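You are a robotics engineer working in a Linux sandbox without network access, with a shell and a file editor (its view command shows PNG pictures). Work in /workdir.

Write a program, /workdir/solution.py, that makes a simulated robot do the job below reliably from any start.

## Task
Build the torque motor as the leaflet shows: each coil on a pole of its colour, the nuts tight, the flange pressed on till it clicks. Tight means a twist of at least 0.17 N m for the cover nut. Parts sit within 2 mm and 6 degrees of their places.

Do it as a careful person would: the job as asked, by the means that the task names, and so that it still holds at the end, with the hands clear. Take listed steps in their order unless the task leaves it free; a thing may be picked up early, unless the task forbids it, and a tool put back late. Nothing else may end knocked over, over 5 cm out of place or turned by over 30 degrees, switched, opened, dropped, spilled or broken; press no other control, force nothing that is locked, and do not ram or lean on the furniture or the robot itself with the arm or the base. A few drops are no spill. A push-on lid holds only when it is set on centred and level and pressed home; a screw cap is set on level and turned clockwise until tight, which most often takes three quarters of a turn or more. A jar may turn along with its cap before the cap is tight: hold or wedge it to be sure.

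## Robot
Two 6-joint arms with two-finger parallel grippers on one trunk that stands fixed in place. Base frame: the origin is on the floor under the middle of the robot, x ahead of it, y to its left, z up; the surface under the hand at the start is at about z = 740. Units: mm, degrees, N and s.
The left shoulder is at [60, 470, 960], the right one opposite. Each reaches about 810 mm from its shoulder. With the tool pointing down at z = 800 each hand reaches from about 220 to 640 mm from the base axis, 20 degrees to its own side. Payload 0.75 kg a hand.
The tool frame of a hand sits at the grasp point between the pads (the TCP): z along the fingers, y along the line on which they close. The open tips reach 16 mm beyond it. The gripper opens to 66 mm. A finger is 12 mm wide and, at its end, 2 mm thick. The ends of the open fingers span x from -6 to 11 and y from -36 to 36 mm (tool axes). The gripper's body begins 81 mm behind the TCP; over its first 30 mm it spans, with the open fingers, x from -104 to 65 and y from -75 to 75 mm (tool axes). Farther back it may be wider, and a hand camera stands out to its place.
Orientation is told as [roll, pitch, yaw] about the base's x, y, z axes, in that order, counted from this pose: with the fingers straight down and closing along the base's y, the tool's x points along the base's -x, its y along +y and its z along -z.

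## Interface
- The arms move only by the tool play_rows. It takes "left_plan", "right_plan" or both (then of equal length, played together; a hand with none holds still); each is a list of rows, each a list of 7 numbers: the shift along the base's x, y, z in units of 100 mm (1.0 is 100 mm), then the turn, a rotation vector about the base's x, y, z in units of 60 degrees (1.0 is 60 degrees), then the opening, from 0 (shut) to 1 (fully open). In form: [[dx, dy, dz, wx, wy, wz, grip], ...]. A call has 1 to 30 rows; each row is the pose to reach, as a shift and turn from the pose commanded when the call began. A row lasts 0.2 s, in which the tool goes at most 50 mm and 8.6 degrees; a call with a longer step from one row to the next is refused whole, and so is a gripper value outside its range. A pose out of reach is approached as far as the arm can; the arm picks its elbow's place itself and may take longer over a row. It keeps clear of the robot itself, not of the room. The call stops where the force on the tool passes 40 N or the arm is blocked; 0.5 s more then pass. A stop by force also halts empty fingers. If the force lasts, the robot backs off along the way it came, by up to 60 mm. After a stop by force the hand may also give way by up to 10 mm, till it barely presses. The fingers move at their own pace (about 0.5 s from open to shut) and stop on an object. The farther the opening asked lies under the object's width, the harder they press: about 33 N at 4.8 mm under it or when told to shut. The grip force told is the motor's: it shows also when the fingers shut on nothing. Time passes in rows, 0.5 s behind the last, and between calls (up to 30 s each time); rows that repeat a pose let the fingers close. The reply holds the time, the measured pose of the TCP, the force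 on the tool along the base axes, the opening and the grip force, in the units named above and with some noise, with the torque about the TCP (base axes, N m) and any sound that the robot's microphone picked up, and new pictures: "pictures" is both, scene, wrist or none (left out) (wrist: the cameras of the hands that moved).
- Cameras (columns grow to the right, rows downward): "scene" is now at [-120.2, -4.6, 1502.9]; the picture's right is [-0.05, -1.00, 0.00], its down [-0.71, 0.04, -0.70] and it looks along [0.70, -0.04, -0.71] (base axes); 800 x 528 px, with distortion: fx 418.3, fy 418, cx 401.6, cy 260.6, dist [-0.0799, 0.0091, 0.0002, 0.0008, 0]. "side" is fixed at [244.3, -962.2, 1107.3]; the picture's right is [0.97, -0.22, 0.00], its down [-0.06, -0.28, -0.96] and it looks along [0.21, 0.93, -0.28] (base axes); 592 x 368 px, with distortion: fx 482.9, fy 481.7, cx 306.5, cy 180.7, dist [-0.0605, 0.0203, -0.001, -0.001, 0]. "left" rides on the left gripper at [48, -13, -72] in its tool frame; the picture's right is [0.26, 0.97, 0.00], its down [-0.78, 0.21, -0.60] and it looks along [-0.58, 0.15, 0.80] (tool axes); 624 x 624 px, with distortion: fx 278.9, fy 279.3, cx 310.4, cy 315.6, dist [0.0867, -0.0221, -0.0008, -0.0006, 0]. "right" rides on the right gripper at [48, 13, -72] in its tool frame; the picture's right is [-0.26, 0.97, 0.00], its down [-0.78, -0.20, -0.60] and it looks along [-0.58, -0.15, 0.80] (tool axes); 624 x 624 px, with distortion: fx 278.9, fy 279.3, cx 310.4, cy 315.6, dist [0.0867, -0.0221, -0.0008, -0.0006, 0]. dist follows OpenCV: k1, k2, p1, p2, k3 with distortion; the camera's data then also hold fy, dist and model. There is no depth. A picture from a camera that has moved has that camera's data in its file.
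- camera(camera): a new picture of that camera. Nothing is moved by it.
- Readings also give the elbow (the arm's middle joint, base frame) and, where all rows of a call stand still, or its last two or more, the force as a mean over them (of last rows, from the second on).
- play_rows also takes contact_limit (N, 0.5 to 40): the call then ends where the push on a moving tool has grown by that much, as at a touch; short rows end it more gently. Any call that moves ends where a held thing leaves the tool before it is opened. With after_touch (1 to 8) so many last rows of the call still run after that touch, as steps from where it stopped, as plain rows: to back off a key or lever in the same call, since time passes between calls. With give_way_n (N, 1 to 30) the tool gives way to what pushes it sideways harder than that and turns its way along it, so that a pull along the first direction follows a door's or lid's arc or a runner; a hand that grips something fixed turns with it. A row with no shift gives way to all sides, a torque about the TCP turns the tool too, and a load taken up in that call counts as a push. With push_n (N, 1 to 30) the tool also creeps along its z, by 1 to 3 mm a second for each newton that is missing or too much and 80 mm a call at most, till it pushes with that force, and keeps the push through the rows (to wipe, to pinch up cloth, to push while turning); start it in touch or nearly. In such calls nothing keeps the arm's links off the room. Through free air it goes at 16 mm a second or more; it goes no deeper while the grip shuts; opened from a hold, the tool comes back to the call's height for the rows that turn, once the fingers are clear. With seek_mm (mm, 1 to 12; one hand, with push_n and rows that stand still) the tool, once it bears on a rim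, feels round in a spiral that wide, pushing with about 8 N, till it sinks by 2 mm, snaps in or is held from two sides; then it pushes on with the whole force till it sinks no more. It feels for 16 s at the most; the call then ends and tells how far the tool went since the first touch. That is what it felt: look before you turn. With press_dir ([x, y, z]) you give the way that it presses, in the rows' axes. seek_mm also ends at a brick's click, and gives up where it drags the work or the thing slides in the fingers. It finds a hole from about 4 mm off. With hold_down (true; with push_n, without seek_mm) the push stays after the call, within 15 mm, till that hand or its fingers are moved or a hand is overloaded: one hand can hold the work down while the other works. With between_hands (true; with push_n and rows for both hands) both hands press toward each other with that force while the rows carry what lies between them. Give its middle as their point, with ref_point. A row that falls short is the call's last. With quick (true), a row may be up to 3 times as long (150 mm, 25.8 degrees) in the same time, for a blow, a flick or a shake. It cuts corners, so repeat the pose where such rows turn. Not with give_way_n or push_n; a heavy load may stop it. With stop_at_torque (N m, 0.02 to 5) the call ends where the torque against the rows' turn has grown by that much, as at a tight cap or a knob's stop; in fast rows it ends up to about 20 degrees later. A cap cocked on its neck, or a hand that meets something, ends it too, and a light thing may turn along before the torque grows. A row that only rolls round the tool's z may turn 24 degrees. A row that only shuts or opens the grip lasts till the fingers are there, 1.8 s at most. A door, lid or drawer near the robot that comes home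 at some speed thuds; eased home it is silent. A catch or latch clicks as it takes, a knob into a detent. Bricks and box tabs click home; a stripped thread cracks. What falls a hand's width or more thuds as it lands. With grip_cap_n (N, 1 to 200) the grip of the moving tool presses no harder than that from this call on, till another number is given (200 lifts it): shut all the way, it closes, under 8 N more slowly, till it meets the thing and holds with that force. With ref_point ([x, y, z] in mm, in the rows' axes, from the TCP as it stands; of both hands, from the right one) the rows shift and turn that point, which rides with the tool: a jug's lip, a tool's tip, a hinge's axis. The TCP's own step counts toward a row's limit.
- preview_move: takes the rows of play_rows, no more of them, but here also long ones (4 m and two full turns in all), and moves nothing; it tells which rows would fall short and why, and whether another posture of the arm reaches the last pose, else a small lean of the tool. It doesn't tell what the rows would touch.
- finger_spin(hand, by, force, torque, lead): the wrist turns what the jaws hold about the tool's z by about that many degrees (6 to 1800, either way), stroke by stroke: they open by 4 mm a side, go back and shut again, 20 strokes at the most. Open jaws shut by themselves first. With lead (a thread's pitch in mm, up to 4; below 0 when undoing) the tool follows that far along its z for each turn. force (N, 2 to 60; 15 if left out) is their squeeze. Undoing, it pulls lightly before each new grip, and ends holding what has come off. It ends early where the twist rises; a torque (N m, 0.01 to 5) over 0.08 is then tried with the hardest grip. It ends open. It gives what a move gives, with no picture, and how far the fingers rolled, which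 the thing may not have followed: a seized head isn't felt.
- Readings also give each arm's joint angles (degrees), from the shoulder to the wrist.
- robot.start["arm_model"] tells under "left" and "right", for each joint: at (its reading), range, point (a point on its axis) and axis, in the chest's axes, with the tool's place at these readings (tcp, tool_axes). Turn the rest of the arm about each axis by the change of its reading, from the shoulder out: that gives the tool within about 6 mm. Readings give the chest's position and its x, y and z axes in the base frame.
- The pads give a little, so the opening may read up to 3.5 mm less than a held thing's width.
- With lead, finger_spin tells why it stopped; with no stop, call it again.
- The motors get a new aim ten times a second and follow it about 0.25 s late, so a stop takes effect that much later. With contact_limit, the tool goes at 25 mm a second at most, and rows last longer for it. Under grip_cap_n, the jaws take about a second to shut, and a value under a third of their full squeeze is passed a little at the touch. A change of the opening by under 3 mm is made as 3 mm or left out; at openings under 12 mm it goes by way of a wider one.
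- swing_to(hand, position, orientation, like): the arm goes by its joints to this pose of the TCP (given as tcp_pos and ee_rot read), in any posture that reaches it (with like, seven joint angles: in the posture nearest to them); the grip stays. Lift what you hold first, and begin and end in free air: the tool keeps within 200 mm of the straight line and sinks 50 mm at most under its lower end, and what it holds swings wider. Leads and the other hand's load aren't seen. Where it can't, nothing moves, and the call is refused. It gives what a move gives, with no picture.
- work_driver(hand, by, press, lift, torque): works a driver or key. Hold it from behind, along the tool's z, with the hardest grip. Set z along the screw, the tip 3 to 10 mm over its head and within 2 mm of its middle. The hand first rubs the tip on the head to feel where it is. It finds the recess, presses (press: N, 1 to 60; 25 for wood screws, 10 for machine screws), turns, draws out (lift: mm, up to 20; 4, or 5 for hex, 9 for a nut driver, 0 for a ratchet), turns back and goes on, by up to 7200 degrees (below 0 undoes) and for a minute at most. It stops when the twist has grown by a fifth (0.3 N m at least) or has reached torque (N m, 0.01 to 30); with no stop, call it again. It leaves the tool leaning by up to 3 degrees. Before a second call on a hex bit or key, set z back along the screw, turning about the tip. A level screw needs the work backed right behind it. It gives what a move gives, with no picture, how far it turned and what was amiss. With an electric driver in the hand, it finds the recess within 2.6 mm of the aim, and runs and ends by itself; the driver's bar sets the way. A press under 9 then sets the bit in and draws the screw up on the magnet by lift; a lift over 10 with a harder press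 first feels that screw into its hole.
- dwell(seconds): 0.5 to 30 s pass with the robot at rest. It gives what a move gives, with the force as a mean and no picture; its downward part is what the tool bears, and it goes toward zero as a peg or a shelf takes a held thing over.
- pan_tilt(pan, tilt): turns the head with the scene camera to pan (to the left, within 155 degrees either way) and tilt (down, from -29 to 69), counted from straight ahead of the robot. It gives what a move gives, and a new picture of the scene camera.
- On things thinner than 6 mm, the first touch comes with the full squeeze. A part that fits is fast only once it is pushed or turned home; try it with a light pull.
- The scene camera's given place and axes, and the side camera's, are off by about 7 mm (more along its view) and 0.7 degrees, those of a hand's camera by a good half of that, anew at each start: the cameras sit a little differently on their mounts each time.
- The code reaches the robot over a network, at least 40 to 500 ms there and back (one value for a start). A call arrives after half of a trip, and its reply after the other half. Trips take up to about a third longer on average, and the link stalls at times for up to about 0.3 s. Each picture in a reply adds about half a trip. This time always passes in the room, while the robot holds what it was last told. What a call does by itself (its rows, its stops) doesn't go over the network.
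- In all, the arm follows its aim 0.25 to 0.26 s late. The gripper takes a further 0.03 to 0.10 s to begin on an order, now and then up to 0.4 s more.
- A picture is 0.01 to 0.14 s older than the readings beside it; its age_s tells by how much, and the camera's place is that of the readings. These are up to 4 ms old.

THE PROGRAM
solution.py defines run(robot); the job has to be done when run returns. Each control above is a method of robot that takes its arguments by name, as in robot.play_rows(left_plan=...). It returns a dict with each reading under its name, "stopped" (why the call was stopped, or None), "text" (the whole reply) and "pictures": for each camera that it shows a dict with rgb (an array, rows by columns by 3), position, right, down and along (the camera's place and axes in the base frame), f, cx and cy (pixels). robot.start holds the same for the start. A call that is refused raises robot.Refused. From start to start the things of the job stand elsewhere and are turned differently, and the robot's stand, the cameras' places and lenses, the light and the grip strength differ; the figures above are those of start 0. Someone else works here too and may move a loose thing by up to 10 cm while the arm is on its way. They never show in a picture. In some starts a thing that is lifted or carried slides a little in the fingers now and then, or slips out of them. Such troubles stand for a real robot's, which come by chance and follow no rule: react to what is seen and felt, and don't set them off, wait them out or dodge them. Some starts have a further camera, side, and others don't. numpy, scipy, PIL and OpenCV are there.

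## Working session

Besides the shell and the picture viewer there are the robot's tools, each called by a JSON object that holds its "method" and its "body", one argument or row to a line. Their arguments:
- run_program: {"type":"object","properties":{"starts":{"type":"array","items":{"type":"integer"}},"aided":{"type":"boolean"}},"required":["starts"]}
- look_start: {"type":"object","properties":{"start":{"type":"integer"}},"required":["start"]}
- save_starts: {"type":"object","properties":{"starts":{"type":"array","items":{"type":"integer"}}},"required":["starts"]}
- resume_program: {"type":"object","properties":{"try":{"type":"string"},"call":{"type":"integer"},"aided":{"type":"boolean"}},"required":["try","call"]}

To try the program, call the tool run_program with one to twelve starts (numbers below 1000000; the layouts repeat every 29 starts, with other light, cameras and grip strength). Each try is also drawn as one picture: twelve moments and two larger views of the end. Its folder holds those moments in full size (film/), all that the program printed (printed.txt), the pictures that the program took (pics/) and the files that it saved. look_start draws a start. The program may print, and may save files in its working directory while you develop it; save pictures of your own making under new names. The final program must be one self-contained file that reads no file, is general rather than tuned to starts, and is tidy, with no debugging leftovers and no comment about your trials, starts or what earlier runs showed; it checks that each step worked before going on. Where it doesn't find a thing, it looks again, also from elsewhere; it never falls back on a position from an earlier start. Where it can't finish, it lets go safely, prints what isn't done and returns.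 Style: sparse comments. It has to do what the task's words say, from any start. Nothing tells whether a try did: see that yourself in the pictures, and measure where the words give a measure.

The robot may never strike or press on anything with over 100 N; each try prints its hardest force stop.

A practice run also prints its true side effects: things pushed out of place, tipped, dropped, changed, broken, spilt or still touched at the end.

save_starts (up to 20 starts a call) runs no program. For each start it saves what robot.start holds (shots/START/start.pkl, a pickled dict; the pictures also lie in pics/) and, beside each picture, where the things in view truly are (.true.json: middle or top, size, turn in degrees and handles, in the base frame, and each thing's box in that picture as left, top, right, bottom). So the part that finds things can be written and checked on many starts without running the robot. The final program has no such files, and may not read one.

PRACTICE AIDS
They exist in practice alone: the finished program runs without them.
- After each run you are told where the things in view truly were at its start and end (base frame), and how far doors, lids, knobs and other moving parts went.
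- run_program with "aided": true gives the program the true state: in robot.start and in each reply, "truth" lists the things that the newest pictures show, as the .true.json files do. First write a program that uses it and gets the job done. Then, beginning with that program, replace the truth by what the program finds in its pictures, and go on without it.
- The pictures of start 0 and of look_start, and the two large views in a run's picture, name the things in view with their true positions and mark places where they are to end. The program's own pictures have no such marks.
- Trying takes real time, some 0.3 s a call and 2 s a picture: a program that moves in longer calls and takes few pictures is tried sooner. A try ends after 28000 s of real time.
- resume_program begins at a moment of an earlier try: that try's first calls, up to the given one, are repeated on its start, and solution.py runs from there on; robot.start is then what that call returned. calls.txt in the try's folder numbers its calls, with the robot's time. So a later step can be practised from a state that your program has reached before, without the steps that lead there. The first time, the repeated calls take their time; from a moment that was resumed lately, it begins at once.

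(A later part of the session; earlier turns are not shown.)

```bash
cd /workdir; cat dev/debug.py dev/lib.py dev/test_plan.py dev/build.sh
```

```text
# ======== development only
import pickle, time, traceback, os, sys
np.set_printoptions(precision=2,suppress=True,linewidth=200)
LOG=[]; NOTES=[]; OUT=open('out.txt','w'); LINK=[None]; BASE=[0]
def trace(*a):
    l=LINK[0]; print(f"[{BASE[0]+len(LOG)} {l.reading['time_s']:.0f}s]",*a,file=OUT,flush=True)
_call=Link.call
def _logged(self,name,**kw):
    LINK[0]=self; r=_call(self,name,**kw); keep={k:v for k,v in r.items() if k!='text'}
    keep['pictures']={c:dict(p,rgb=cv2.imencode('.jpg',p['rgb'],[cv2.IMWRITE_JPEG_QUALITY,97,cv2.IMWRITE_JPEG_SAMPLING_FACTOR,cv2.IMWRITE_JPEG_SAMPLING_FACTOR_444])[1]) for c,p in r.get('pictures',{}).items()}
    LOG.append((name,kw,keep,[(a.q.copy(),a.offsets.copy(),a.sag.copy()) for a in self.arms]))
    if r.get('stopped'): trace('STOPPED',r['stopped'][:130])
    extra={k:v for k,v in r.items() if k not in KEYS and k not in('truth','taken','stops so far') and 'mean force' not in k and 'joints allow' not in k and not k.startswith('stopped')}
    if extra: trace('REPLY',extra)
    return r
KEYS={'stopped','text','time_s','pictures','chest position','chest axes','head pan, tilt','arm_model'}|{s+'_'+k for s in('left','right') for k in('tcp_pos','ee_rot','force','ft_torque','opening','grip_force','joint angles','elbow')}
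Link.call=_logged
_fit=Fit.__init__
def _fitted(self,picture,shape,R,t,*a,**k):
    _fit(self,picture,shape,R,t,*a,**k); self.picture=picture; self.shape=shape
Fit.__init__=_fitted
def show(fit,tag):
    p=fit.picture; P=placed(p,fit.shape,fit.R,fit.t)[0]; u=p.project(P); u=u[sample(p.free,u)>.99]
    NOTES.append((BASE[0]+len(LOG),tag,getattr(p,'index',None),u.astype(np.float32),fit.R,fit.t,p.R,p.t,fit.support))
def truth(name,near):
    tr=[t for t in LINK[0].reading.get('truth') or [] if t['name']==name]
    if not tr: return ''
    t=min(tr,key=lambda t:norm(np.array(t['centre'][:2])-near[:2])); return t['centre'],t['yaw'],t['tilt']
def peek(hand):
    if 'truth' not in LINK[0].reading: return ''
    LINK[0].call('camera',camera=hand.side); return truth('cover nut',hand.P)
def wrapfit(owner,name,tag,what):
    f=getattr(owner,name)
    def g(*a,**k):
        r=f(*a,**k); fit=r[1] if isinstance(r,tuple) else r
        if fit is None: trace('  '+tag,'NONE'); return r
        nm=what(a); show(fit,tag+' '+nm); trace(f'  {tag} {nm} t',fit.t,'tilt',deg(rotvec(righting(fit.R[:,2]).T))[:2],f'yaw {deg(bearing_of(fit.R[:,0])):.1f} sup {fit.support:.2f}/{fit.count}',truth(nm,fit.t))
        return r
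    setattr(owner,name,g)
wrapfit(Motor,'find','find',lambda a:'motor stator'); wrapfit(Motor,'sight','sight',lambda a:'motor stator'); wrapfit(Work,'approach','locate',lambda a:a[1].part.kind.name); wrapfit(Work,'in_hand','held',lambda a:a[1].kind.name)
_look=Hand.look
def _looked(self,*a,**k):
    p=_look(self,*a,**k); p.index=(len(LOG)-1,self.side); return p
Hand.look=_looked
_settle=Arm.settle
def _settled(self,P,R,tip,**k):
    n=len(LOG); ok=_settle(self,P,R,tip,**k); trace(f'  settle {ok:.1f}',len(LOG)-n,self.P+self.R@tip-P-R@tip,deg(rotvec(self.R@R.T))); return ok
Arm.settle=_settled
_best=Planner.best
def _planned(self,*a,**k):
    t=time.process_time(); m=_best(self,*a,**k); trace(f'  plan {self.kind.name} {m.hand.side} lean {slant(-m.take[:,2]):.0f} take {deg(heading_of(m.take)):.0f} give {deg(heading_of(m.give)):.0f} cost {m.cost:.1f}',m.part.t[:2],'seat' if m.spot is None else 'SPOT',m.seat if m.spot is None else m.spot,f'cpu {time.process_time()-t:.1f}'); return m
Planner.best=_planned
_trouble=Trouble.__init__
def _troubled(self,*a):
    _trouble(self,*a)
    if not isinstance(self,Stopped): trace('TROUBLE',type(self).__name__,*a)
Trouble.__init__=_troubled
_observe=Work.observe
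def _observed(self,*a,**k):
    old=list(self.loose); _observe(self,*a,**k); new=[p for p in self.loose if p not in old]; gone=[p for p in old if p not in self.loose]
    if new or gone: trace('  map +',[(p.kind.name,*p.t[:2].round().astype(int).tolist()) for p in new],'-',[p.kind.name for p in gone])
Work.observe=_observed
ALL=COILS+[BEARING,ROTOR,COVER,NUT,FLANGE]
class _Out(pickle.Pickler):
    def persistent_id(self,o):
        if isinstance(o,Kind): return ('kind',o.name)
        if o is LINK[0].robot: return ('robot',)
        if isinstance(o,type) and globals().get(o.__name__) is o and o.__name__ in('Work','Link','Hand','Motor','Calibration','Part'): return ('class',o.__name__)
def snapshot(w):
    pics=w.link.reading.pop('pictures'); _Out(open(f'snap_{BASE[0]+len(LOG)}.pkl','wb'),2).dump(w); w.link.reading['pictures']=pics
def restore(robot,run,call):
    class _In(pickle.Unpickler):
        def persistent_load(self,p): return robot if p[0]=='robot' else globals()[p[1]] if p[0]=='class' else next(k for k in ALL if k.name==p[1])
    w=_In(open(f'/workdir/runs/{run}/snap_{call}.pkl','rb')).load(); w.link.reading.update(robot.start); LINK[0]=w.link; BASE[0]=call
    return w
_step=Work.fit
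def _stepped(self,kind,*a,**k):
    trace('=====',kind.name); snapshot(self); return _step(self,kind,*a,**k)
Work.fit=_stepped
_run=run
def run(robot):
    t0=time.time(); LINK[0]=Link(robot)
    try: (globals().get('experiment') or _run)(robot)
    except Exception: traceback.print_exc(file=OUT); traceback.print_exc(limit=-2)
    finally:
        import resource
        trace('real time',round(time.time()-t0),'cpu',round(time.process_time()),'MB',resource.getrusage(resource.RUSAGE_SELF).ru_maxrss//1000); pickle.dump((robot.start,LOG,NOTES),open('log.pkl','wb'))
import glob,pickle,sys
for _f in sorted(glob.glob('/workdir/dev/src/*.py')): exec(compile(open(_f).read(),_f,'exec'))
_pi=Picture.__init__
def _pinit(self,d): _pi(self,d); self.rgb=np.asarray(d['rgb'],np.float32)/255
Picture.__init__=_pinit
np.set_printoptions(precision=2,suppress=True,linewidth=200)
def overlay(pic,items,sc=2,col=(255,0,255)):
    im=cv2.resize((pic.rgb[...,::-1]*255).astype(np.uint8),None,fx=sc,fy=sc,interpolation=cv2.INTER_CUBIC)
    for shape,R,t in items:
        u=pic.project(placed(pic,shape,R,t)[0]); u=u[sample(pic.free,u)>.99]
        for x in u: cv2.circle(im,tuple(np.round((x+.5)*sc-.5).astype(int).tolist()),1,col,-1)
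    return im
def cut(pic,im,t,half,size=400):
    sc=im.shape[0]/pic.rgb.shape[0]; u=pic.project(np.array(t,float))*sc; h=half*pic.focal[0]/((t-pic.t)@pic.R[:,2])*sc
    M=np.array([[size/2/h,0,size/2-u[0]*size/2/h],[0,size/2/h,size/2-u[1]*size/2/h]])
    return cv2.warpAffine(im,M,(size,size),flags=cv2.INTER_CUBIC)
def montage(ims,n,f='/tmp/c.png'):
    ims=list(ims)+[ims[0]*0]*(-len(ims)%n); cv2.imwrite(f,np.vstack([np.hstack(ims[i:i+n]) for i in range(0,len(ims),n)]))
def load(run):
    st,log,notes=pickle.load(open(glob.glob(f'/workdir/runs/{run}*/log.pkl')[0],'rb'))
    return st,log,notes
def pic_of(log,i,side):
    d=dict(log[i][2]['pictures'][side]); d['rgb']=cv2.imdecode(d['rgb'],1); return d
def notes_montage(run,sel,n=4,size=380,half=None,f='/tmp/c.png'):
    st,log,notes=load(run); ims=[]
    for i,tag,idx,u,R,t,pR,pt,sup in notes:
        if idx is None or not sel(i,tag): continue
        im=cv2.resize(pic_of(log,*idx)['rgb'][...,::-1],None,fx=3,fy=3,interpolation=cv2.INTER_CUBIC)
        c=(u.min(0)+u.max(0))/2*3 if len(u) else np.array([936,700]); h=(half or max(np.ptp(u,axis=0).max()*.62,40) if len(u) else 300)*3
        M=np.array([[size/2/h,0,size/2-c[0]*size/2/h],[0,size/2/h,size/2-c[1]*size/2/h]]); im=cv2.warpAffine(cv2.GaussianBlur(im,(0,0),max(h/size*.8,.1)),M,(size,size))
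        for x in ((u+.5)*3-.5)@M[:,:2].T+M[:,2]: cv2.circle(im,tuple(np.round(x*16).astype(int).tolist()),12,(255,0,255),-1,cv2.LINE_AA,4)
        cv2.putText(im,f'{i} {tag} {sup:.2f}',(3,14),0,.5,(255,255,255),1); ims.append(im)
    montage(ims,n,f)
exec(open('/workdir/dev/lib.py').read())
import types,time
L=pickle.load(open('dev/layouts.pkl','rb'))
def trace(*a): print(*a)
KINDS={k.name:k for k in COILS+[BEARING,ROTOR,COVER,NUT,FLANGE]}
for s in map(int,sys.argv[1:]):
    st=pickle.load(open(f'shots/{s}/start.pkl','rb')); w=Work(types.SimpleNamespace(start=st)); t0=time.time()
    m=[t for t in L[s] if t['name']=='motor stator'][0]; w.calibration.places.append(np.r_[m['centre'][:2],rad(m['yaw'])])
    f=w.motor.find(Picture(st['pictures']['scene']),[520,0],380,cell=2.5); 
    for k in range(6): w.motor.votes[k,k%3]=1
    w.loose=[Part(KINDS[t['name']],on_table(t['centre']),rad(t['yaw'])) for t in L[s] if t['name'] in KINDS]
    things = [part.t + circle(part.kind.radius, 0) for part in w.loose] + [w.motor.t + circle(82, 0)]
    w.table_edge = cv2.convexHull(np.vstack(things)[:, :2].astype(np.float32))[:, 0]
    out=[f'{s} find {f.support:.2f} {deg(wrap(bearing_of(f.R[:,0])-w.motor.yaw)):.0f}:' if f else f'{s} NOFIND']
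    try:
      for kind,n in STEPS:
        for _ in range(n):
            may=True
            for _ in range(3):
                mv=Planner(w,kind).best(w.of_kind(kind),may); w.busy=mv.hand; out.append(f"{kind.name.split()[-1][:2]}{mv.hand.side[0].upper()}{slant(-mv.take[:,2]):.0f}"+('>' if mv.spot is not None else ''))
                if mv.spot is None: break
                mv.part.t=mv.spot; mv.part.yaw+=heading_of(mv.give)-heading_of(mv.take); may=False
            w.loose.remove(mv.part)
            if kind is NUT:
                h,l,hs=widest_stroke(w.hands,w.motor.at(mv.seat+UP*(NUT_TIGHT+NUT.grip)),w.motor.solids()); out.append(f'({h.side[0]}{deg(l):.0f}/{deg(np.ptp(hs)):.0f})')
            w.motor.fitted.append((kind,mv.seat+UP*(NUT_TIGHT if kind is NUT else kind.seat)))
    except Trouble as e: out.append(f'!!! {e}')
    print(*out,f'{time.time()-t0:.0f}s',flush=True)
#!/bin/sh
# build.sh final | dev [experiment.py]
cd /workdir
if [ "$1" = final ]; then cat dev/src/*.py > solution.py; else cat dev/src/*.py dev/debug.py $2 > solution.py; fi
python -c "import ast;ast.parse(open('/workdir/solution.py').read())"
```

View /workdir/start0/pics/000_scene.png

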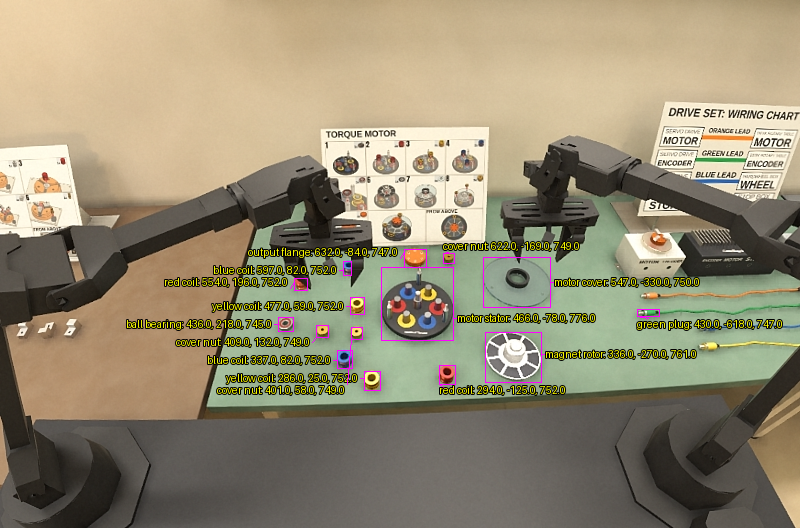

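```bash
cd /workdir; dev/build.sh dev
```

```text
(no output)
```

{"method": "run_program", "body": {
  "starts": [2,7,13,19],
  "aided": true
}}

```text
start 2: the program ran to its end; ended at 608 s after 314 calls; force stops 1, the hardest at 40 N; side effects: motor rotor is still touched; picture: runs/019_start2/film.png
truly, at the start (base frame, mm): motor stator middle [472.0, 111.0, 776.0], turned -83.0 degrees; red coil middle [457.0, 245.0, 752.0], turned -74.0 degrees; yellow coil middle [662.0, 383.0, 752.0], turned -85.0 degrees; blue coil middle [308.0, 144.0, 752.0], turned 157.0 degrees; red coil middle [616.0, 280.0, 752.0], turned -27.0 degrees; yellow coil middle [456.0, 388.0, 752.0], turned -133.0 degrees; blue coil middle [521.0, 306.0, 752.0], turned 143.0 degrees; ball bearing middle [609.0, 209.0, 745.0], turned 58.0 degrees; magnet rotor middle [328.0, -89.0, 761.0], turned -93.0 degrees; motor cover middle [532.0, -221.0, 750.0], turned 146.0 degrees; output flange middle [351.0, 426.0, 747.0], turned 109.0 degrees; cover nut middle [604.0, 122.0, 749.0], turned 61.0 degrees; cover nut middle [306.0, 37.0, 749.0], turned -23.0 degrees; cover nut middle [353.0, 325.0, 749.0], turned -109.0 degrees
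truly, at the end (base frame, mm): motor stator middle [472.0, 111.0, 776.0], turned -83.0 degrees; red coil middle [466.0, 157.0, 768.0], turned -84.0 degrees; yellow coil middle [514.0, 93.0, 768.0], turned -74.0 degrees; blue coil middle [435.0, 84.0, 768.0], turned 147.0 degrees; red coil middle [478.0, 66.0, 768.0], turned 34.0 degrees; yellow coil middle [430.0, 129.0, 768.0], turned -162.0 degrees; blue coil middle [509.0, 139.0, 768.0], turned 133.0 degrees; ball bearing middle [472.0, 111.0, 789.0], turned 48.0 degrees; magnet rotor middle [322.0, -75.0, 811.0], turned -94.0 degrees; motor cover middle [532.0, -221.0, 750.0], turned 146.0 degrees; output flange middle [351.0, 426.0, 747.0], turned 109.0 degrees; cover nut middle [604.0, 122.0, 749.0], turned 61.0 degrees; cover nut middle [306.0, 37.0, 749.0], turned -23.0 degrees; cover nut middle [353.0, 325.0, 749.0], turned -109.0 degrees; yellow plug middle [330.0, -518.0, 747.0], turned 1.0 degrees; blue plug middle [380.0, -548.0, 747.0], turned 1.0 degrees
Traceback (most recent call last):
  File "solution.py", line 218, in follow
    self.play(aims, **options)
    ~~~~~~~~~^^^^^^^^^^^^^^^^^
  File "solution.py", line 209, in play
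    raise Stopped(stopped)
<run_path>.Stopped: stopped in row 6 (left hand): the force on the tool passed its limit at 40 N (the readings are from after the stop); the commanded pose is now the measured one

start 7: the program ran to its end; ended at 1228 s after 611 calls; force stops 1, the hardest at 42 N; side effects: none; picture: runs/019_start7/film.png
truly, at the start (base frame, mm): motor stator middle [449.0, 96.0, 776.0], turned -88.0 degrees; red coil middle [545.0, 389.0, 752.0], turned -149.0 degrees; yellow coil middle [353.0, 273.0, 752.0], turned 52.0 degrees; blue coil middle [581.0, 172.0, 752.0], turned -136.0 degrees; red coil middle [599.0, 240.0, 752.0], turned -71.0 degrees; yellow coil middle [300.0, 314.0, 752.0], turned 10.0 degrees; blue coil middle [300.0, 177.0, 752.0], turned 41.0 degrees; ball bearing middle [516.0, -74.0, 745.0], turned 132.0 degrees; magnet rotor middle [299.0, -183.0, 761.0], turned -165.0 degrees; motor cover middle [525.0, -257.0, 750.0], turned -117.0 degrees; output flange middle [516.0, 279.0, 747.0], turned -129.0 degrees; cover nut middle [570.0, -12.0, 749.0], turned 157.0 degrees; cover nut middle [447.0, -53.0, 749.0], turned -38.0 degrees; cover nut middle [633.0, 116.0, 749.0], turned 76.0 degrees
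truly, at the end (base frame, mm): motor stator middle [448.0, 97.0, 776.0], turned -87.0 degrees; red coil middle [450.0, 51.0, 768.0], turned -59.0 degrees; yellow coil middle [488.0, 76.0, 768.0], turned 103.0 degrees; blue coil middle [409.0, 72.0, 768.0], turned -136.0 degrees; red coil middle [445.0, 143.0, 768.0], turned -60.0 degrees; yellow coil middle [407.0, 118.0, 768.0], turned -10.0 degrees; blue coil middle [486.0, 122.0, 768.0], turned 41.0 degrees; ball bearing middle [448.0, 97.0, 789.0], turned 151.0 degrees; magnet rotor middle [448.0, 97.0, 805.0], turned -174.0 degrees; motor cover middle [448.0, 97.0, 806.0], turned -87.0 degrees; output flange middle [448.0, 97.0, 828.0], turned -78.0 degrees; cover nut middle [410.0, 156.0, 810.0], turned 97.0 degrees; cover nut middle [416.0, 35.0, 810.0], turned 144.0 degrees; cover nut middle [518.0, 100.0, 810.0], turned 28.0 degrees; yellow plug middle [330.0, -568.0, 747.0], turned 1.0 degrees; green plug middle [430.0, -468.0, 747.0], turned 1.0 degrees
Traceback (most recent call last):
  File "solution.py", line 1286, in press_flange
    hand.play([hand.order(q, SHOULDER, push)] * 3)
    ~~~~~~~~~^^^^^^^^^^^^^^^^^^^^^^^^^^^^^^^^^^^^^
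  File "solution.py", line 209, in play
    raise Stopped(stopped)
<run_path>.Stopped: stopped in row 3 (left hand): the force on the tool passed its limit at 42 N (the readings are from after the stop); the commanded pose is now the measured one

start 13: the program ran to its end; ended at 288 s after 189 calls; force stops 1, the hardest at 40 N; side effects: motor rotor is still touched; picture: runs/019_start13/film.png
truly, at the start (base frame, mm): motor stator middle [453.0, 175.0, 776.0], turned -98.0 degrees; red coil middle [400.0, 359.0, 752.0], turned -177.0 degrees; yellow coil middle [461.0, 587.0, 752.0], turned -100.0 degrees; blue coil middle [295.0, 366.0, 752.0], turned 9.0 degrees; red coil middle [599.0, 376.0, 752.0], turned -124.0 degrees; yellow coil middle [320.0, 308.0, 752.0], turned 180.0 degrees; blue coil middle [611.0, 177.0, 752.0], turned -25.0 degrees; ball bearing middle [598.0, 268.0, 745.0], turned -33.0 degrees; magnet rotor middle [386.0, -79.0, 761.0], turned -50.0 degrees; motor cover middle [622.0, -111.0, 750.0], turned -174.0 degrees; output flange middle [545.0, 521.0, 747.0], turned -119.0 degrees; cover nut middle [367.0, 308.0, 749.0], turned -176.0 degrees; cover nut middle [328.0, 57.0, 749.0], turned -56.0 degrees; cover nut middle [530.0, 49.0, 749.0], turned 158.0 degrees; green plug middle [430.0, -318.0, 747.0], turned 1.0 degrees; orange plug middle [480.0, -348.0, 747.0], turned 1.0 degrees
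truly, at the end (base frame, mm): motor stator middle [453.0, 175.0, 776.0], turned -98.0 degrees; red coil middle [459.0, 220.0, 768.0], turned 143.0 degrees; yellow coil middle [417.0, 203.0, 768.0], turned -130.0 degrees; blue coil middle [495.0, 193.0, 768.0], turned -30.0 degrees; red coil middle [447.0, 129.0, 768.0], turned -38.0 degrees; yellow coil middle [489.0, 147.0, 768.0], turned -150.0 degrees; blue coil middle [411.0, 157.0, 768.0], turned -65.0 degrees; ball bearing middle [453.0, 175.0, 789.0], turned -23.0 degrees; magnet rotor middle [377.0, -64.0, 769.0], turned -51.0 degrees; motor cover middle [622.0, -111.0, 750.0], turned -174.0 degrees; output flange middle [545.0, 521.0, 747.0], turned -119.0 degrees; cover nut middle [367.0, 308.0, 749.0], turned -176.0 degrees; cover nut middle [328.0, 57.0, 749.0], turned -56.0 degrees; cover nut middle [530.0, 49.0, 749.0], turned 158.0 degrees; blue plug middle [380.0, -448.0, 747.0], turned 1.0 degrees; yellow plug middle [330.0, -418.0, 747.0], turned 1.0 degrees
Traceback (most recent call last):
  File "solution.py", line 218, in follow
    self.play(aims, **options)
    ~~~~~~~~~^^^^^^^^^^^^^^^^^
  File "solution.py", line 209, in play
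    raise Stopped(stopped)
<run_path>.Stopped: stopped in row 5 (left hand): the force on the tool passed its limit at 40 N (the readings are from after the stop); the commanded pose is now the measured one

start 19: the program ran to its end; ended at 160 s after 111 calls; force stops 0; side effects: motor coil is still touched; picture: runs/019_start19/film.png
truly, at the start (base frame, mm): motor stator middle [474.0, -159.0, 776.0], turned 97.0 degrees; red coil middle [577.0, 33.0, 752.0], turned -144.0 degrees; yellow coil middle [427.0, 30.0, 752.0], turned -31.0 degrees; blue coil middle [330.0, 215.0, 752.0], turned 22.0 degrees; red coil middle [591.0, -27.0, 752.0], turned -149.0 degrees; yellow coil middle [605.0, -171.0, 752.0], turned -61.0 degrees; blue coil middle [416.0, 147.0, 752.0], turned -81.0 degrees; ball bearing middle [617.0, 175.0, 745.0], turned -80.0 degrees; magnet rotor middle [362.0, -406.0, 761.0], turned -176.0 degrees; motor cover middle [537.0, -362.0, 750.0], turned -100.0 degrees; output flange middle [493.0, 201.0, 747.0], turned -129.0 degrees; cover nut middle [353.0, 7.0, 749.0], turned 15.0 degrees; cover nut middle [362.0, 65.0, 749.0], turned -58.0 degrees; cover nut middle [500.0, 6.0, 749.0], turned 0.0 degrees
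truly, at the end (base frame, mm): motor stator middle [474.0, -159.0, 776.0], turned 97.0 degrees; red coil middle [470.0, -116.0, 800.0], turned -153.0 degrees; yellow coil middle [427.0, 30.0, 752.0], turned -31.0 degrees; blue coil middle [330.0, 215.0, 752.0], turned 22.0 degrees; red coil middle [480.0, -205.0, 768.0], turned -159.0 degrees; yellow coil middle [605.0, -171.0, 752.0], turned -61.0 degrees; blue coil middle [416.0, 147.0, 752.0], turned -81.0 degrees; ball bearing middle [617.0, 175.0, 745.0], turned -80.0 degrees; magnet rotor middle [362.0, -406.0, 761.0], turned -176.0 degrees; motor cover middle [537.0, -362.0, 750.0], turned -100.0 degrees; output flange middle [493.0, 201.0, 747.0], turned -129.0 degrees; cover nut middle [353.0, 7.0, 749.0], turned 15.0 degrees; cover nut middle [362.0, 65.0, 749.0], turned -58.0 degrees; cover nut middle [500.0, 6.0, 749.0], turned 0.0 degrees; leaflet middle [751.0, -176.0, 873.0], turned -88.0 degrees; green plug middle [430.0, -668.0, 747.0], turned 1.0 degrees
Traceback (most recent call last):
  File "solution.py", line 1297, in fit
    self.insert(move)
    ~~~~~~~~~~~^^^^^^
  File "solution.py", line 1228, in insert
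    raise Trouble(f'the {kind.name} did not go on')
<run_path>.Trouble: the red coil did not go on
```

```bash
cd /workdir; cut -c1-190 runs/019_start7/out.txt | head -150
```

```text
[7 10s]   find motor stator t [446.56  97.88 730.69] tilt [-0.28  0.61] yaw 32.2 sup 0.90/751 ([449.0, 96.0, 776.0], -88.0, 0)
[9 16s]   find motor stator t [445.9   88.58 740.97] tilt [-1.69  0.65] yaw 33.3 sup 0.79/703 ([449.0, 96.0, 776.0], -88.0, 0)
[11 20s]   find motor stator t [449.44 100.45 739.77] tilt [-0.26  0.18] yaw 33.1 sup 0.77/718 ([449.0, 96.0, 776.0], -88.0, 0)
[13 23s]   find motor stator t [449.28 100.49 740.66] tilt [-0.14 -0.25] yaw 32.5 sup 0.75/668 ([449.0, 96.0, 776.0], -88.0, 0)
[15 27s]   find motor stator t [449.11 100.92 739.7 ] tilt [0.04 0.32] yaw 32.4 sup 0.77/742 ([449.0, 96.0, 776.0], -88.0, 0)
[17 30s]   map + [('yellow coil', 353, 275), ('yellow coil', 300, 315), ('cover nut', 634, 121), ('blue coil', 584, 177), ('blue coil', 301, 181), ('red coil', 604, 246), ('cover nut', 447, 
[19 34s]   map + [('red coil', 545, 395)] - []
[21 40s]   find motor stator t [446.78  92.21 738.41] tilt [-0.31  1.21] yaw 33.0 sup 0.81/719 ([449.0, 96.0, 776.0], -88.0, 0)
[23 44s]   find motor stator t [448.32  99.77 739.02] tilt [-0.03 -0.01] yaw 32.7 sup 0.80/669 ([449.0, 96.0, 776.0], -88.0, 0)
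[25 51s]   find motor stator t [448.28  99.32 740.28] tilt [0.18 0.12] yaw 32.6 sup 0.81/696 ([449.0, 96.0, 776.0], -88.0, 0)
[27 55s]   find motor stator t [448.76  99.23 740.25] tilt [0.09 0.07] yaw 32.8 sup 0.79/660 ([449.0, 96.0, 776.0], -88.0, 0)
[29 58s]   find motor stator t [448.81  98.43 739.53] tilt [-0.12  0.08] yaw 32.7 sup 0.84/736 ([449.0, 96.0, 776.0], -88.0, 0)
[31 63s]   map + [('motor cover', 529, -254), ('magnet rotor', 302, -182)] - []
[33 67s] ===== red coil
[33 67s]   plan red coil left lean 8 take -50 give -40 cost 10.4 [603.85 246.11] seat [23.   39.84  0.  ] cpu 0.5
[35 74s]   locate red coil t [598.36 243.98 738.64] tilt [ 0.26 -0.07] yaw -0.0 sup 0.95/149 ([599.0, 240.0, 752.0], -71.0, 0)
[35 74s]   plan red coil left lean 8 take -50 give -40 cost 9.3 [598.36 243.98] seat [23.   39.84  0.  ] cpu 0.3
[36 76s]   settle 0.3 0 [-0.41 -0.31 -0.45] [ 0.15 -0.04 -0.17]
[37 77s]   settle 0.6 0 [-0.57  0.24 -0.72] [ 0.2   0.15 -0.14]
[41 84s]   held red coil t [447.48 145.06 790.49] tilt [-0.67 -1.89] yaw 10.3 sup 0.83/100 ([449.0, 142.0, 802.0], -61.0, 0)
[41 84s]   sight motor stator t [447.56  98.99 740.62] tilt [-0.21 -0.17] yaw 32.7 sup 0.79/346 ([449.0, 96.0, 776.0], -88.0, 0)
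[42 85s]   settle 0.7 1 [-0.31  0.49 -1.01] [ 0.2  -0.29  0.52]
[42 85s] over [ 0.25 -0.23 42.49]
[43 86s] in [-0.03  0.72 38.01]
[44 87s] down [-0.03 -0.12 29.99]
[45 88s] down [-0.19  0.47 20.99]
[46 89s] down [-0.17  0.06 16.21]
[50 94s]   sight motor stator t [447.7   99.25 740.42] tilt [-0.16 -0.11] yaw 32.7 sup 0.81/413 ([449.0, 96.0, 776.0], -88.0, 0)
[50 94s] measured red coil [-0.06  0.13  0.05] 0.6 0.69
[50 94s] ===== red coil
[50 94s]   plan red coil left lean 8 take -50 give 40 cost 11.3 [544.58 395.19] seat [-23.   -39.84   0.  ] cpu 0.2
[52 99s]   locate red coil t [542.47 393.05 739.04] tilt [ 0.27 -0.1 ] yaw -0.0 sup 0.95/149 ([545.0, 389.0, 752.0], -149.0, 0)
[52 99s]   plan red coil left lean 8 take -50 give 40 cost 11.3 [542.47 393.05] seat [-23.   -39.84   0.  ] cpu 0.2
[53 101s]   settle 0.2 0 [0.23 0.17 0.09] [ 0.16 -0.27  0.01]
[55 103s]   settle 0.9 1 [-0.26 -0.88 -0.58] [-0.21  0.14  0.09]
[59 113s]   held red coil t [450.62  54.94 790.07] tilt [ 0.63 -0.21] yaw 90.0 sup 0.81/101 ([452.0, 52.0, 801.0], -59.0, 0)
[59 113s]   sight motor stator t [447.26  99.14 741.37] tilt [-0.   -0.04] yaw 32.8 sup 0.71/385 ([449.0, 96.0, 776.0], -88.0, 0)
[62 116s]   settle 0.9 3 [ 0.18 -0.08 -0.94] [0.12 0.03 0.07]
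[62 116s] over [ 0.21 -0.9  42.56]
[63 117s] in [-0.03 -0.91 39.76]
[64 118s] in [ 0.26 -0.35 36.97]
[65 118s] down [-0.13 -0.44 29.33]
[66 120s] down [ 0.18 -0.38 22.33]
[67 121s] down [-0.09 -0.32 15.72]
[71 125s]   sight motor stator t [447.55  99.11 741.28] tilt [ 0.02 -0.02] yaw 32.8 sup 0.72/449 ([449.0, 96.0, 776.0], -88.0, 0)
[71 125s] measured red coil [-0.11 -0.35  0.08] 0.2 0.69
[71 125s] ===== yellow coil
[71 125s]   plan yellow coil left lean 0 take -30 give -50 cost 8.0 [299.61 315.41] seat [-23.    39.84   0.  ] cpu 0.5
[73 132s]   locate yellow coil t [296.68 316.61 739.88] tilt [-0.04 -0.05] yaw 0.0 sup 0.97/146 ([300.0, 314.0, 752.0], 10.0, 0)
[73 132s]   plan yellow coil left lean 0 take -30 give -50 cost 8.0 [296.68 316.61] seat [-23.    39.84   0.  ] cpu 0.3
[74 134s]   settle 0.5 0 [ 0.69 -0.43  0.89] [-0.11  0.17 -0.2 ]
[75 135s]   settle 0.2 0 [ 0.25 -0.01  0.06] [0.1  0.03 0.13]
[79 142s]   held yellow coil t [407.91 120.35 791.06] tilt [-0.32 -0.95] yaw -20.1 sup 0.93/100 ([409.0, 117.0, 802.0], -10.0, 0)
[79 142s]   sight motor stator t [447.36  99.43 740.78] tilt [-0.2  -0.05] yaw 32.7 sup 0.79/380 ([449.0, 96.0, 776.0], -88.0, 0)
[84 147s]   settle 0.6 5 [-0.24 -0.19 -0.37] [-0.04 -0.33 -0.04]
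[84 147s] over [-0.13 -0.88 43.13]
[85 148s] in [-0.13  0.66 38.82]
[86 149s] in [-0.32  0.51 36.78]
[87 150s] down [-0.49  0.12 28.28]
[88 151s] down [-0.04  0.68 19.8 ]
[89 152s] down [-0.07 -0.17 16.35]
[93 156s]   sight motor stator t [447.23  99.37 741.  ] tilt [-0.26 -0.11] yaw 32.7 sup 0.80/466 ([449.0, 96.0, 776.0], -88.0, 0)
[93 156s] measured yellow coil [-0.18 -0.8   0.27] 1.4 0.72
[93 156s] ===== yellow coil
[93 156s]   plan yellow coil left lean 0 take -30 give 20 cost 8.9 [352.51 274.52] seat [ 23.   -39.84   0.  ] cpu 0.2
[95 162s]   locate yellow coil t [350.68 275.37 739.89] tilt [-0.09 -0.05] yaw -0.0 sup 0.97/146 ([353.0, 273.0, 752.0], 52.0, 0)
[95 162s]   plan yellow coil left lean 0 take -30 give 20 cost 8.9 [350.68 275.37] seat [ 23.   -39.84   0.  ] cpu 0.2
[96 163s]   settle 0.1 0 [ 0.14 -0.17  0.48] [-0.03  0.03 -0.09]
[97 165s]   settle 0.8 0 [-0.73  0.34  0.77] [-0.06  0.06 -0.03]
[101 173s]   held yellow coil t [491.08  78.29 787.65] tilt [ 1.79 -3.46] yaw 49.9 sup 0.93/101 ([490.0, 74.0, 800.0], 102.0, 0)
[101 173s]   sight motor stator t [447.67  99.06 740.6 ] tilt [0.03 0.  ] yaw 32.8 sup 0.78/479 ([449.0, 96.0, 776.0], -88.0, 0)
[102 174s]   settle 0.9 1 [ 0.38 -0.23  0.41] [-0.19 -0.7   0.49]
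[102 174s] over [ 0.38 -1.11 43.91]
[103 175s] in [ 1.09  0.46 37.66]
[104 176s] down [ 1.37 -0.29 29.49]
[105 177s] down [ 1.4  -0.15 24.2 ]
[106 178s] down [ 1.24 -0.4  21.77]
[107 179s] down [ 1.34 -0.25 20.78]
[109 181s]   held yellow coil t [487.75  79.21 788.27] tilt [ 0.4  -0.32] yaw 50.2 sup 0.87/101 ([488.0, 75.0, 801.0], 102.0, 3)
[109 181s]   sight motor stator t [447.6   99.37 740.76] tilt [0.12 0.1 ] yaw 32.9 sup 0.78/519 ([449.0, 96.0, 776.0], -88.0, 0)
[111 183s]   settle 0.4 2 [-0.31  0.12 -0.42] [-0.17  0.09  0.17]
[111 183s] over [ 0.01 -0.44 43.08]
[112 184s] in [ 1.26  0.39 39.19]
[113 185s] in [ 1.45  0.15 39.1 ]
[115 187s]   held yellow coil t [488.41  78.88 787.1 ] tilt [0.13 0.29] yaw 50.1 sup 0.86/101 ([489.0, 75.0, 800.0], 102.0, 4)
[115 187s]   sight motor stator t [447.45  99.21 740.8 ] tilt [0.09 0.09] yaw 32.9 sup 0.76/516 ([449.0, 96.0, 776.0], -88.0, 0)
[120 192s]   settle 0.7 5 [-0.36  0.29 -1.04] [0.04 0.33 0.06]
[120 192s] over [ 0.06 -0.28 42.46]
[121 193s] in [ 0.88  0.3  39.78]
[122 193s] in [ 1.29 -0.01 37.31]
[123 194s] down [ 1.67 -0.35 31.6 ]
[124 196s] down [ 1.12 -0.4  26.09]
[125 197s] down [ 1.1  -0.77 23.5 ]
[126 198s] down [ 0.83 -0.49 19.31]
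[127 199s] down [ 0.8  -0.23 15.51]
[131 203s]   sight motor stator t [447.59  99.05 740.86] tilt [ 0.07 -0.  ] yaw 32.8 sup 0.74/551 ([449.0, 96.0, 776.0], -88.0, 0)
[131 203s] measured yellow coil [-0.18  0.01  0.54] 0.3 0.54
[131 203s] ===== blue coil
[131 203s]   plan blue coil left lean 0 take -50 give -50 cost 7.1 [300.8  180.72] seat [46.  0.  0.] cpu 0.5
[133 210s]   locate blue coil t [297.99 179.72 740.62] tilt [-0.01 -0.14] yaw -0.0 sup 0.94/147 ([300.0, 177.0, 752.0], 41.0, 0)
[133 210s]   plan blue coil left lean 0 take -50 give -50 cost 7.1 [297.99 179.72] seat [46.  0.  0.] cpu 0.3
[134 212s]   settle 0.4 0 [-0.01 -0.53  1.29] [-0.09 -0.19 -0.24]
[135 213s]   settle 0.4 0 [0.21 0.3  0.26] [ 0.04 -0.01  0.03]
[139 220s]   held blue coil t [487.89 122.55 790.38] tilt [-2.84 -3.18] yaw -0.0 sup 0.84/101 ([488.0, 121.0, 803.0], 40.0, 0)
[139 220s]   sight motor stator t [447.83  99.04 740.2 ] tilt [-0.06 -0.06] yaw 32.8 sup 0.75/369 ([449.0, 96.0, 776.0], -88.0, 0)
[143 224s]   settle 0.4 4 [ 0.01 -0.18  0.36] [-0.29 -0.02  0.26]
[143 224s] over [ 0.15 -0.89 43.86]
[144 225s] in [-0.01  0.05 40.49]
[145 226s] in [ 0.12 -0.27 39.97]
[147 228s]   held blue coil t [488.08 122.52 790.7 ] tilt [-0.11 -0.14] yaw 0.2 sup 0.92/102 ([488.0, 120.0, 803.0], 41.0, 4)
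[147 228s]   sight motor stator t [447.89  99.16 740.51] tilt [-0.09 -0.09] yaw 32.8 sup 0.75/400 ([449.0, 96.0, 776.0], -88.0, 0)
[151 232s]   settle 1.0 4 [-0.77  0.12 -1.32] [ 0.04 -0.05  0.02]
[151 232s] over [-0.34 -0.22 42.18]
[152 232s] in [-0.52 -0.21 41.19]
[153 233s] in [-0.52 -0.21 40.12]
[155 235s]   held blue coil t [484.22 125.55 788.05] tilt [0.46 0.45] yaw 0.2 sup 0.89/100 ([485.0, 123.0, 801.0], 41.0, 4)
[155 235s]   sight motor stator t [447.93  99.29 740.47] tilt [-0.13 -0.14] yaw 32.9 sup 0.73/409 ([449.0, 96.0, 776.0], -88.0, 0)
[161 240s]   settle 0.7 6 [-0.07  0.27  0.22] [ 0.21 -0.21 -0.2 ]
[161 240s] over [ 0.33 -0.49 43.72]
[162 241s] in [ 0.06 -0.31 40.24]
[163 242s] in [ 0.17 -1.15 37.74]
[164 243s] down [ 0.25 -1.35 29.04]
[165 244s] down [-0.05 -1.6  25.55]
[166 246s] down [ 0.08 -1.56 24.26]
[167 246s] down [ 0.12 -1.53 22.02]
[168 248s] down [ 0.09 -1.21 21.11]
[170 250s]   held blue coil t [486.32 124.43 787.1 ] tilt [-0.57 -0.49] yaw 0.0 sup 0.94/101 ([487.0, 122.0, 800.0], 40.0, 3)
[170 250s]   sight motor stator t [447.84  99.21 740.6 ] tilt [-0.09 -0.04] yaw 32.8 sup 0.73/400 ([449.0, 96.0, 776.0], -88.0, 0)
[172 252s]   settle 0.9 2 [ 0.26 -0.53  0.49] [-0.    0.   -0.08]
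[172 252s] over [ 0.97 -1.34 43.99]
[173 253s] in [ 0.53  0.07 40.26]
[174 254s] in [ 0.82 -0.96 38.91]
[175 255s] down [ 0.55 -1.12 30.6 ]
[176 256s] down [ 0.22 -1.14 25.09]
[177 257s] down [ 0.14 -1.26 21.65]
[178 258s] down [-0.03 -1.12 19.46]
[179 259s] down [ 0.19 -1.14 16.57]
[183 263s]   sight motor stator t [447.77  99.16 740.4 ] tilt [-0.08 -0.08] yaw 32.8 sup 0.72/448 ([449.0, 96.0, 776.0], -88.0, 0)
[183 263s] measured blue coil [ 0.01 -0.02  0.16] 0.5 0.65
[183 263s] ===== blue coil
[183 263s]   plan blue coil left lean 8 take -50 give -50 cost 11.5 [584.11 176.69] seat [-46.   0.   0.] cpu 0.1
[185 268s]   locate blue coil t [579.97 175.49 740.36] tilt [ 0.04 -0.12] yaw -0.0 sup 0.93/148 ([581.0, 172.0, 752.0], -136.0, 0)
[185 268s]   plan blue coil left lean 8 take -50 give -50 cost 10.8 [579.97 175.49] seat [-46.   0.   0.] cpu 0.1
[186 270s]   settle 0.2 0 [ 0.19  0.31 -0.04] [-0.03 -0.24 -0.29]
[187 271s]   settle 0.8 0 [0.29 0.21 1.01] [0.09 0.22 0.12]
[191 279s]   held blue coil t [411.65  74.57 790.55] tilt [-0.24 -0.44] yaw -0.1 sup 0.74/104 ([413.0, 72.0, 802.0], -136.0, 0)
[191 279s]   sight motor stator t [447.34  99.15 740.61] tilt [0.06 0.  ] yaw 32.9 sup 0.68/468 ([449.0, 96.0, 776.0], -88.0, 0)
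[198 285s]   settle 1.0 7 [0.39 0.3  0.59] [-0.05 -0.22  0.09]
[198 285s] over [ 0.61 -0.75 44.09]
[199 286s] in [ 0.14  0.6  39.25]
```

```bash
cd /workdir; tail -n +150 runs/019_start7/out.txt | grep -v -e settle -e ' sight ' -e rolled -e 'plan ' | cut -c1-170 | awk '/ball bearing/{f=1} f' | head -130
```

```text
[207 294s] ===== ball bearing
[209 298s]   map + [('ball bearing', 518, -72), ('cover nut', 570, -8)] - []
[212 308s]   locate ball bearing t [517.28 -69.17 739.24] tilt [-0.1   0.13] yaw -0.0 sup 0.85/186 ([516.0, -74.0, 745.0], 132.0, 0)
[219 318s]   held ball bearing t [450.31 100.31 813.93] tilt [ 0.38 -0.53] yaw 19.8 sup 0.88/149 ([450.0, 96.0, 819.0], 152.0, 0)
[223 322s] over [ 0.82  0.57 69.02]
[224 323s] in [ 0.29  0.19 64.39]
[225 324s] in [ 0.49  0.34 63.19]
[226 325s] down [ 0.94  0.48 55.74]
[227 326s] down [ 0.72  0.79 48.55]
[228 327s] down [ 0.93  0.75 43.74]
[232 332s] measured ball bearing [-0.07  0.03  0.61] 0.2 0.88
[232 332s] ===== magnet rotor
[234 339s]   locate magnet rotor t [ 300.09 -179.48  739.52] tilt [-0.03  0.13] yaw -0.0 sup 0.89/280 ([299.0, -183.0, 761.0], -165.0, 0)
[240 351s]   held magnet rotor t [447.38  98.93 812.23] tilt [-0.3   0.36] yaw -9.3 sup 0.65/254 ([448.0, 95.0, 833.0], -175.0, 0)
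[246 356s] over [ 0.82  0.51 68.22]
[247 357s] in [ 0.46  0.4  64.63]
[248 358s] in [-0.49  0.89 59.47]
[249 360s] down [ 0.35  0.33 53.51]
[250 361s] down [-0.13  0.31 46.  ]
[251 362s] down [ 1.11  0.93 45.03]
[255 366s] measured magnet rotor [1.23 0.4  0.05] 0.7 0.81
[255 366s] ===== motor cover
[257 372s]   locate motor cover t [ 527.67 -252.74  739.38] tilt [-0.11  0.14] yaw 3.5 sup 0.94/230 ([525.0, -257.0, 750.0], -117.0, 0)
[265 385s]   held motor cover t [445.72  96.87 823.79] tilt [-0.15  0.41] yaw 33.3 sup 0.66/170 ([446.0, 93.0, 833.0], -87.0, 0)
[267 387s] over [ 0.7   0.56 83.25]
[268 388s] in [ 0.19  0.3  79.91]
[269 389s] in [ 0.53  0.08 78.46]
[271 391s]   held motor cover t [448.26 100.91 829.6 ] tilt [0.1  0.03] yaw 32.5 sup 0.64/170 ([449.0, 98.0, 839.0], -88.0, 0)
[277 397s] over [ 0.48  0.29 81.96]
[278 398s] in [-0.64 -0.05 76.39]
[279 399s] down [-0.02  0.45 72.13]
[280 400s] down [ 0.18  0.46 72.05]
[282 402s]   held motor cover t [449.14 101.96 827.61] tilt [-0.18  0.37] yaw 32.4 sup 0.69/170 ([450.0, 99.0, 837.0], -88.0, 0)
[293 412s] over [ 0.38  0.31 81.59]
[294 413s] in [-0.45 -0.4  75.33]
[295 414s] down [ 0.    0.07 71.05]
[296 415s] down [ 0.31  0.25 70.77]
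[298 417s]   held motor cover t [447.68 100.27 825.24] tilt [-0.64  0.88] yaw 32.3 sup 0.64/169 ([449.0, 97.0, 834.0], -88.0, 1)
[302 421s] over [ 0.95  0.28 82.17]
[303 422s] in [ 0.49  0.02 79.04]
[304 423s] in [ 0.49  0.29 78.83]
[306 425s]   held motor cover t [450.64 101.98 830.81] tilt [0.2 0.1] yaw 32.4 sup 0.55/168 ([451.0, 99.0, 840.0], -88.0, 1)
[310 429s] over [-0.74  0.22 81.35]
[311 430s] in [-1.45 -0.33 78.01]
[312 430s] in [-1.91 -0.7  74.7 ]
[313 431s] down [-1.88 -0.61 65.58]
[314 433s] down [-1.33 -0.51 56.9 ]
[318 437s] measured motor cover [-1.49 -0.88  0.07] 0.1 0.83
[318 437s] ===== cover nut
[320 443s]   locate cover nut t [446.26 -50.48 742.4 ] tilt [-0.06 -0.33] yaw 0.0 sup 0.83/103 ([447.0, -53.0, 749.0], -38.0, 0)
[328 454s]   held cover nut t [417.22  39.33 819.94] tilt [-0.34  0.35] yaw 0.0 sup 0.67/69 ([417.0, 36.0, 829.0], -37.0, 0)
[331 457s] over [ 1.01  0.31 75.63]
[332 458s] in [-0.53  0.57 71.41]
[333 459s] in [-0.38 -0.1  68.07]
[334 460s] down [-0.13  0.02 67.98]
[338 464s] measured cover nut [-1.26  0.42  1.98] 2.1 0.78
[338 464s] stroke left 0.0 [ 69.48 -86.52]
[341 476s] measured cover nut [-0.7   0.78  2.68] 1.6 0.93
[390 664s] STOPPED stopped in row 6 (left hand): the torque grew by the amount asked; the commanded pose is now the measured one
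[397 676s] STOPPED stopped in row 4 (left hand): the torque grew by the amount asked; the commanded pose is now the measured one
[401 680s] STOPPED stopped in row 5 (left hand): the torque grew by the amount asked; the commanded pose is now the measured one
[406 684s] measured cover nut [-0.9   0.26 -0.4 ] 2.4 0.55
[406 684s] ===== cover nut
[408 690s]   locate cover nut t [630.26 120.9  742.94] tilt [-0.45 -0.38] yaw 0.0 sup 0.80/106 ([633.0, 116.0, 749.0], 76.0, 0)
[416 701s]   held cover nut t [520.33 100.54 823.65] tilt [ 1.05 -0.14] yaw -9.7 sup 0.49/75 ([522.0, 96.0, 831.0], 65.0, 0)
[420 704s] over [ 0.07 -0.47 75.78]
[421 705s] in [ 0.1  -0.15 73.86]
[422 706s] in [ 0.22 -0.32 73.79]
[424 708s]   held cover nut t [520.49  99.58 820.84] tilt [-2.26 -1.17] yaw -9.9 sup 0.49/74 ([520.0, 96.0, 830.0], 65.0, 1)
[427 711s] over [ 0.08 -0.94 76.39]
[428 712s] in [-0.17 -0.22 70.73]
[429 713s] in [-0.06 -0.21 68.32]
[430 714s] down [ 0.45 -1.04 66.54]
[434 718s] measured cover nut [-0.77  0.72  1.59] 1.4 0.79
[434 718s] stroke left 8.0 [ 61.33 -86.67]
[436 723s] measured cover nut [-1.13  0.14  2.87] 1.2 0.93
[485 921s] STOPPED stopped in row 3 (left hand): the torque grew by the amount asked; the commanded pose is now the measured one
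[489 926s] STOPPED stopped in row 4 (left hand): the torque grew by the amount asked; the commanded pose is now the measured one
[496 936s] STOPPED stopped in row 4 (left hand): the torque grew by the amount asked; the commanded pose is now the measured one
[501 940s] measured cover nut [-1.27  0.1   2.18] 0.9 0.96
[501 940s] ===== cover nut
[504 951s]   locate cover nut t [567.59  -9.76 741.79] tilt [ 0.12 -0.19] yaw -0.0 sup 0.76/116 ([570.0, -12.0, 749.0], 157.0, 0)
[513 964s]   held cover nut t [413.37 159.29 820.32] tilt [ 1.31 -0.4 ] yaw 20.1 sup 0.75/79 ([416.0, 158.0, 829.0], 177.0, 0)
[514 966s] over [ 0.5   0.64 75.74]
[515 966s] in [ 0.4   0.19 73.54]
[516 967s] in [ 0.64  0.35 73.53]
[518 969s]   held cover nut t [411.22 159.76 819.41] tilt [-0.03 -0.24] yaw 20.0 sup 0.61/80 ([412.0, 157.0, 828.0], 177.0, 2)
[520 971s] over [ 0.58  0.13 76.45]
[521 972s] in [-0.19 -0.09 72.92]
[522 973s] in [-0.6  -0.44 70.4 ]
[523 974s] down [-0.18 -0.19 67.16]
[527 979s] measured cover nut [-1.11 -0.37  1.16] 1.6 0.64
[527 979s] stroke left 0.0 [ 78.41 -89.59]
[530 990s] measured cover nut [-1.02  0.77  2.73] 1.9 0.87
[573 1177s] STOPPED stopped in row 14 (left hand): the torque grew by the amount asked; the commanded pose is now the measured one
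[577 1182s] STOPPED stopped in row 6 (left hand): the torque grew by the amount asked; the commanded pose is now the measured one
[581 1187s] STOPPED stopped in row 6 (left hand): the torque grew by the amount asked; the commanded pose is now the measured one
[586 1191s] measured cover nut [-1.36  0.64  1.93] 2.8 0.93
[586 1191s] ===== output flange
[588 1198s]   locate output flange t [514.36 282.38 739.43] tilt [-0.52  0.11] yaw -0.0 sup 0.84/146 ([516.0, 279.0, 747.0], -129.0, 0)
[595 1210s]   held output flange t [449.27  99.2  832.65] tilt [0.12 0.05] yaw 50.0 sup 0.84/132 ([449.0, 96.0, 840.0], -78.0, 0)
[596 1211s] over [ 0.09 -0.75 89.61]
[597 1212s] in [-0.5   0.7  84.06]
[598 1213s] in [-0.55  0.31 82.68]
[599 1214s] down [-0.01 -0.88 82.05]
[603 1218s] measured output flange [-0.46  0.27  1.6 ] 0.8 0.82
[604 1219s] measured output flange [-0.33  0.23  1.83] 0.9 0.8
[608 1224s] press 4 [-0.27 -0.46  0.62] [8.0, -9.2, 15.9] 0
[609 1225s] press 10 [-0.34 -0.49  0.41] [-7.6, 6.6, 19.2] 0
[610 1226s] REPLY {'heard': 'snap'}
[610 1226s] press 16 [-0.43 -0.43 -0.69] [-0.2, 0.3, 31.2] 0
[611 1228s] STOPPED stopped in row 3 (left hand): the force on the tool passed its limit at 42 N (the readings are from after the stop); the commanded
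Traceback (most recent call last):
  File "solution.py", line 1402, in run
    try: (globals().get('experiment') or _run)(robot)
         ~~~~~~~~~~~~~~~~~~~~~~~~~~~~~~~~~~~~~^^^^^^^
  File "solution.py", line 1317, in run
    Work(robot).build()
    ~~~~~~~~~~~~~~~~~^^
  File "solution.py", line 1312, in build
    self.fit(kind)
    ~~~~~~~~^^^^^^
  File "solution.py", line 1397, in _stepped
    trace('=====',kind.name); snapshot(self); return _step(self,kind,*a,**k)
                                                     ~~~~~^^^^^^^^^^^^^^^^^^
  File "solution.py", line 1304, in fit
    self.press_flange(move.hand, move.give)
    ~~~~~~~~~~~~~~~~~^^^^^^^^^^^^^^^^^^^^^^
  File "solution.py", line 1286, in press_flange
    hand.play([hand.order(q, SHOULDER, push)] * 3)
```

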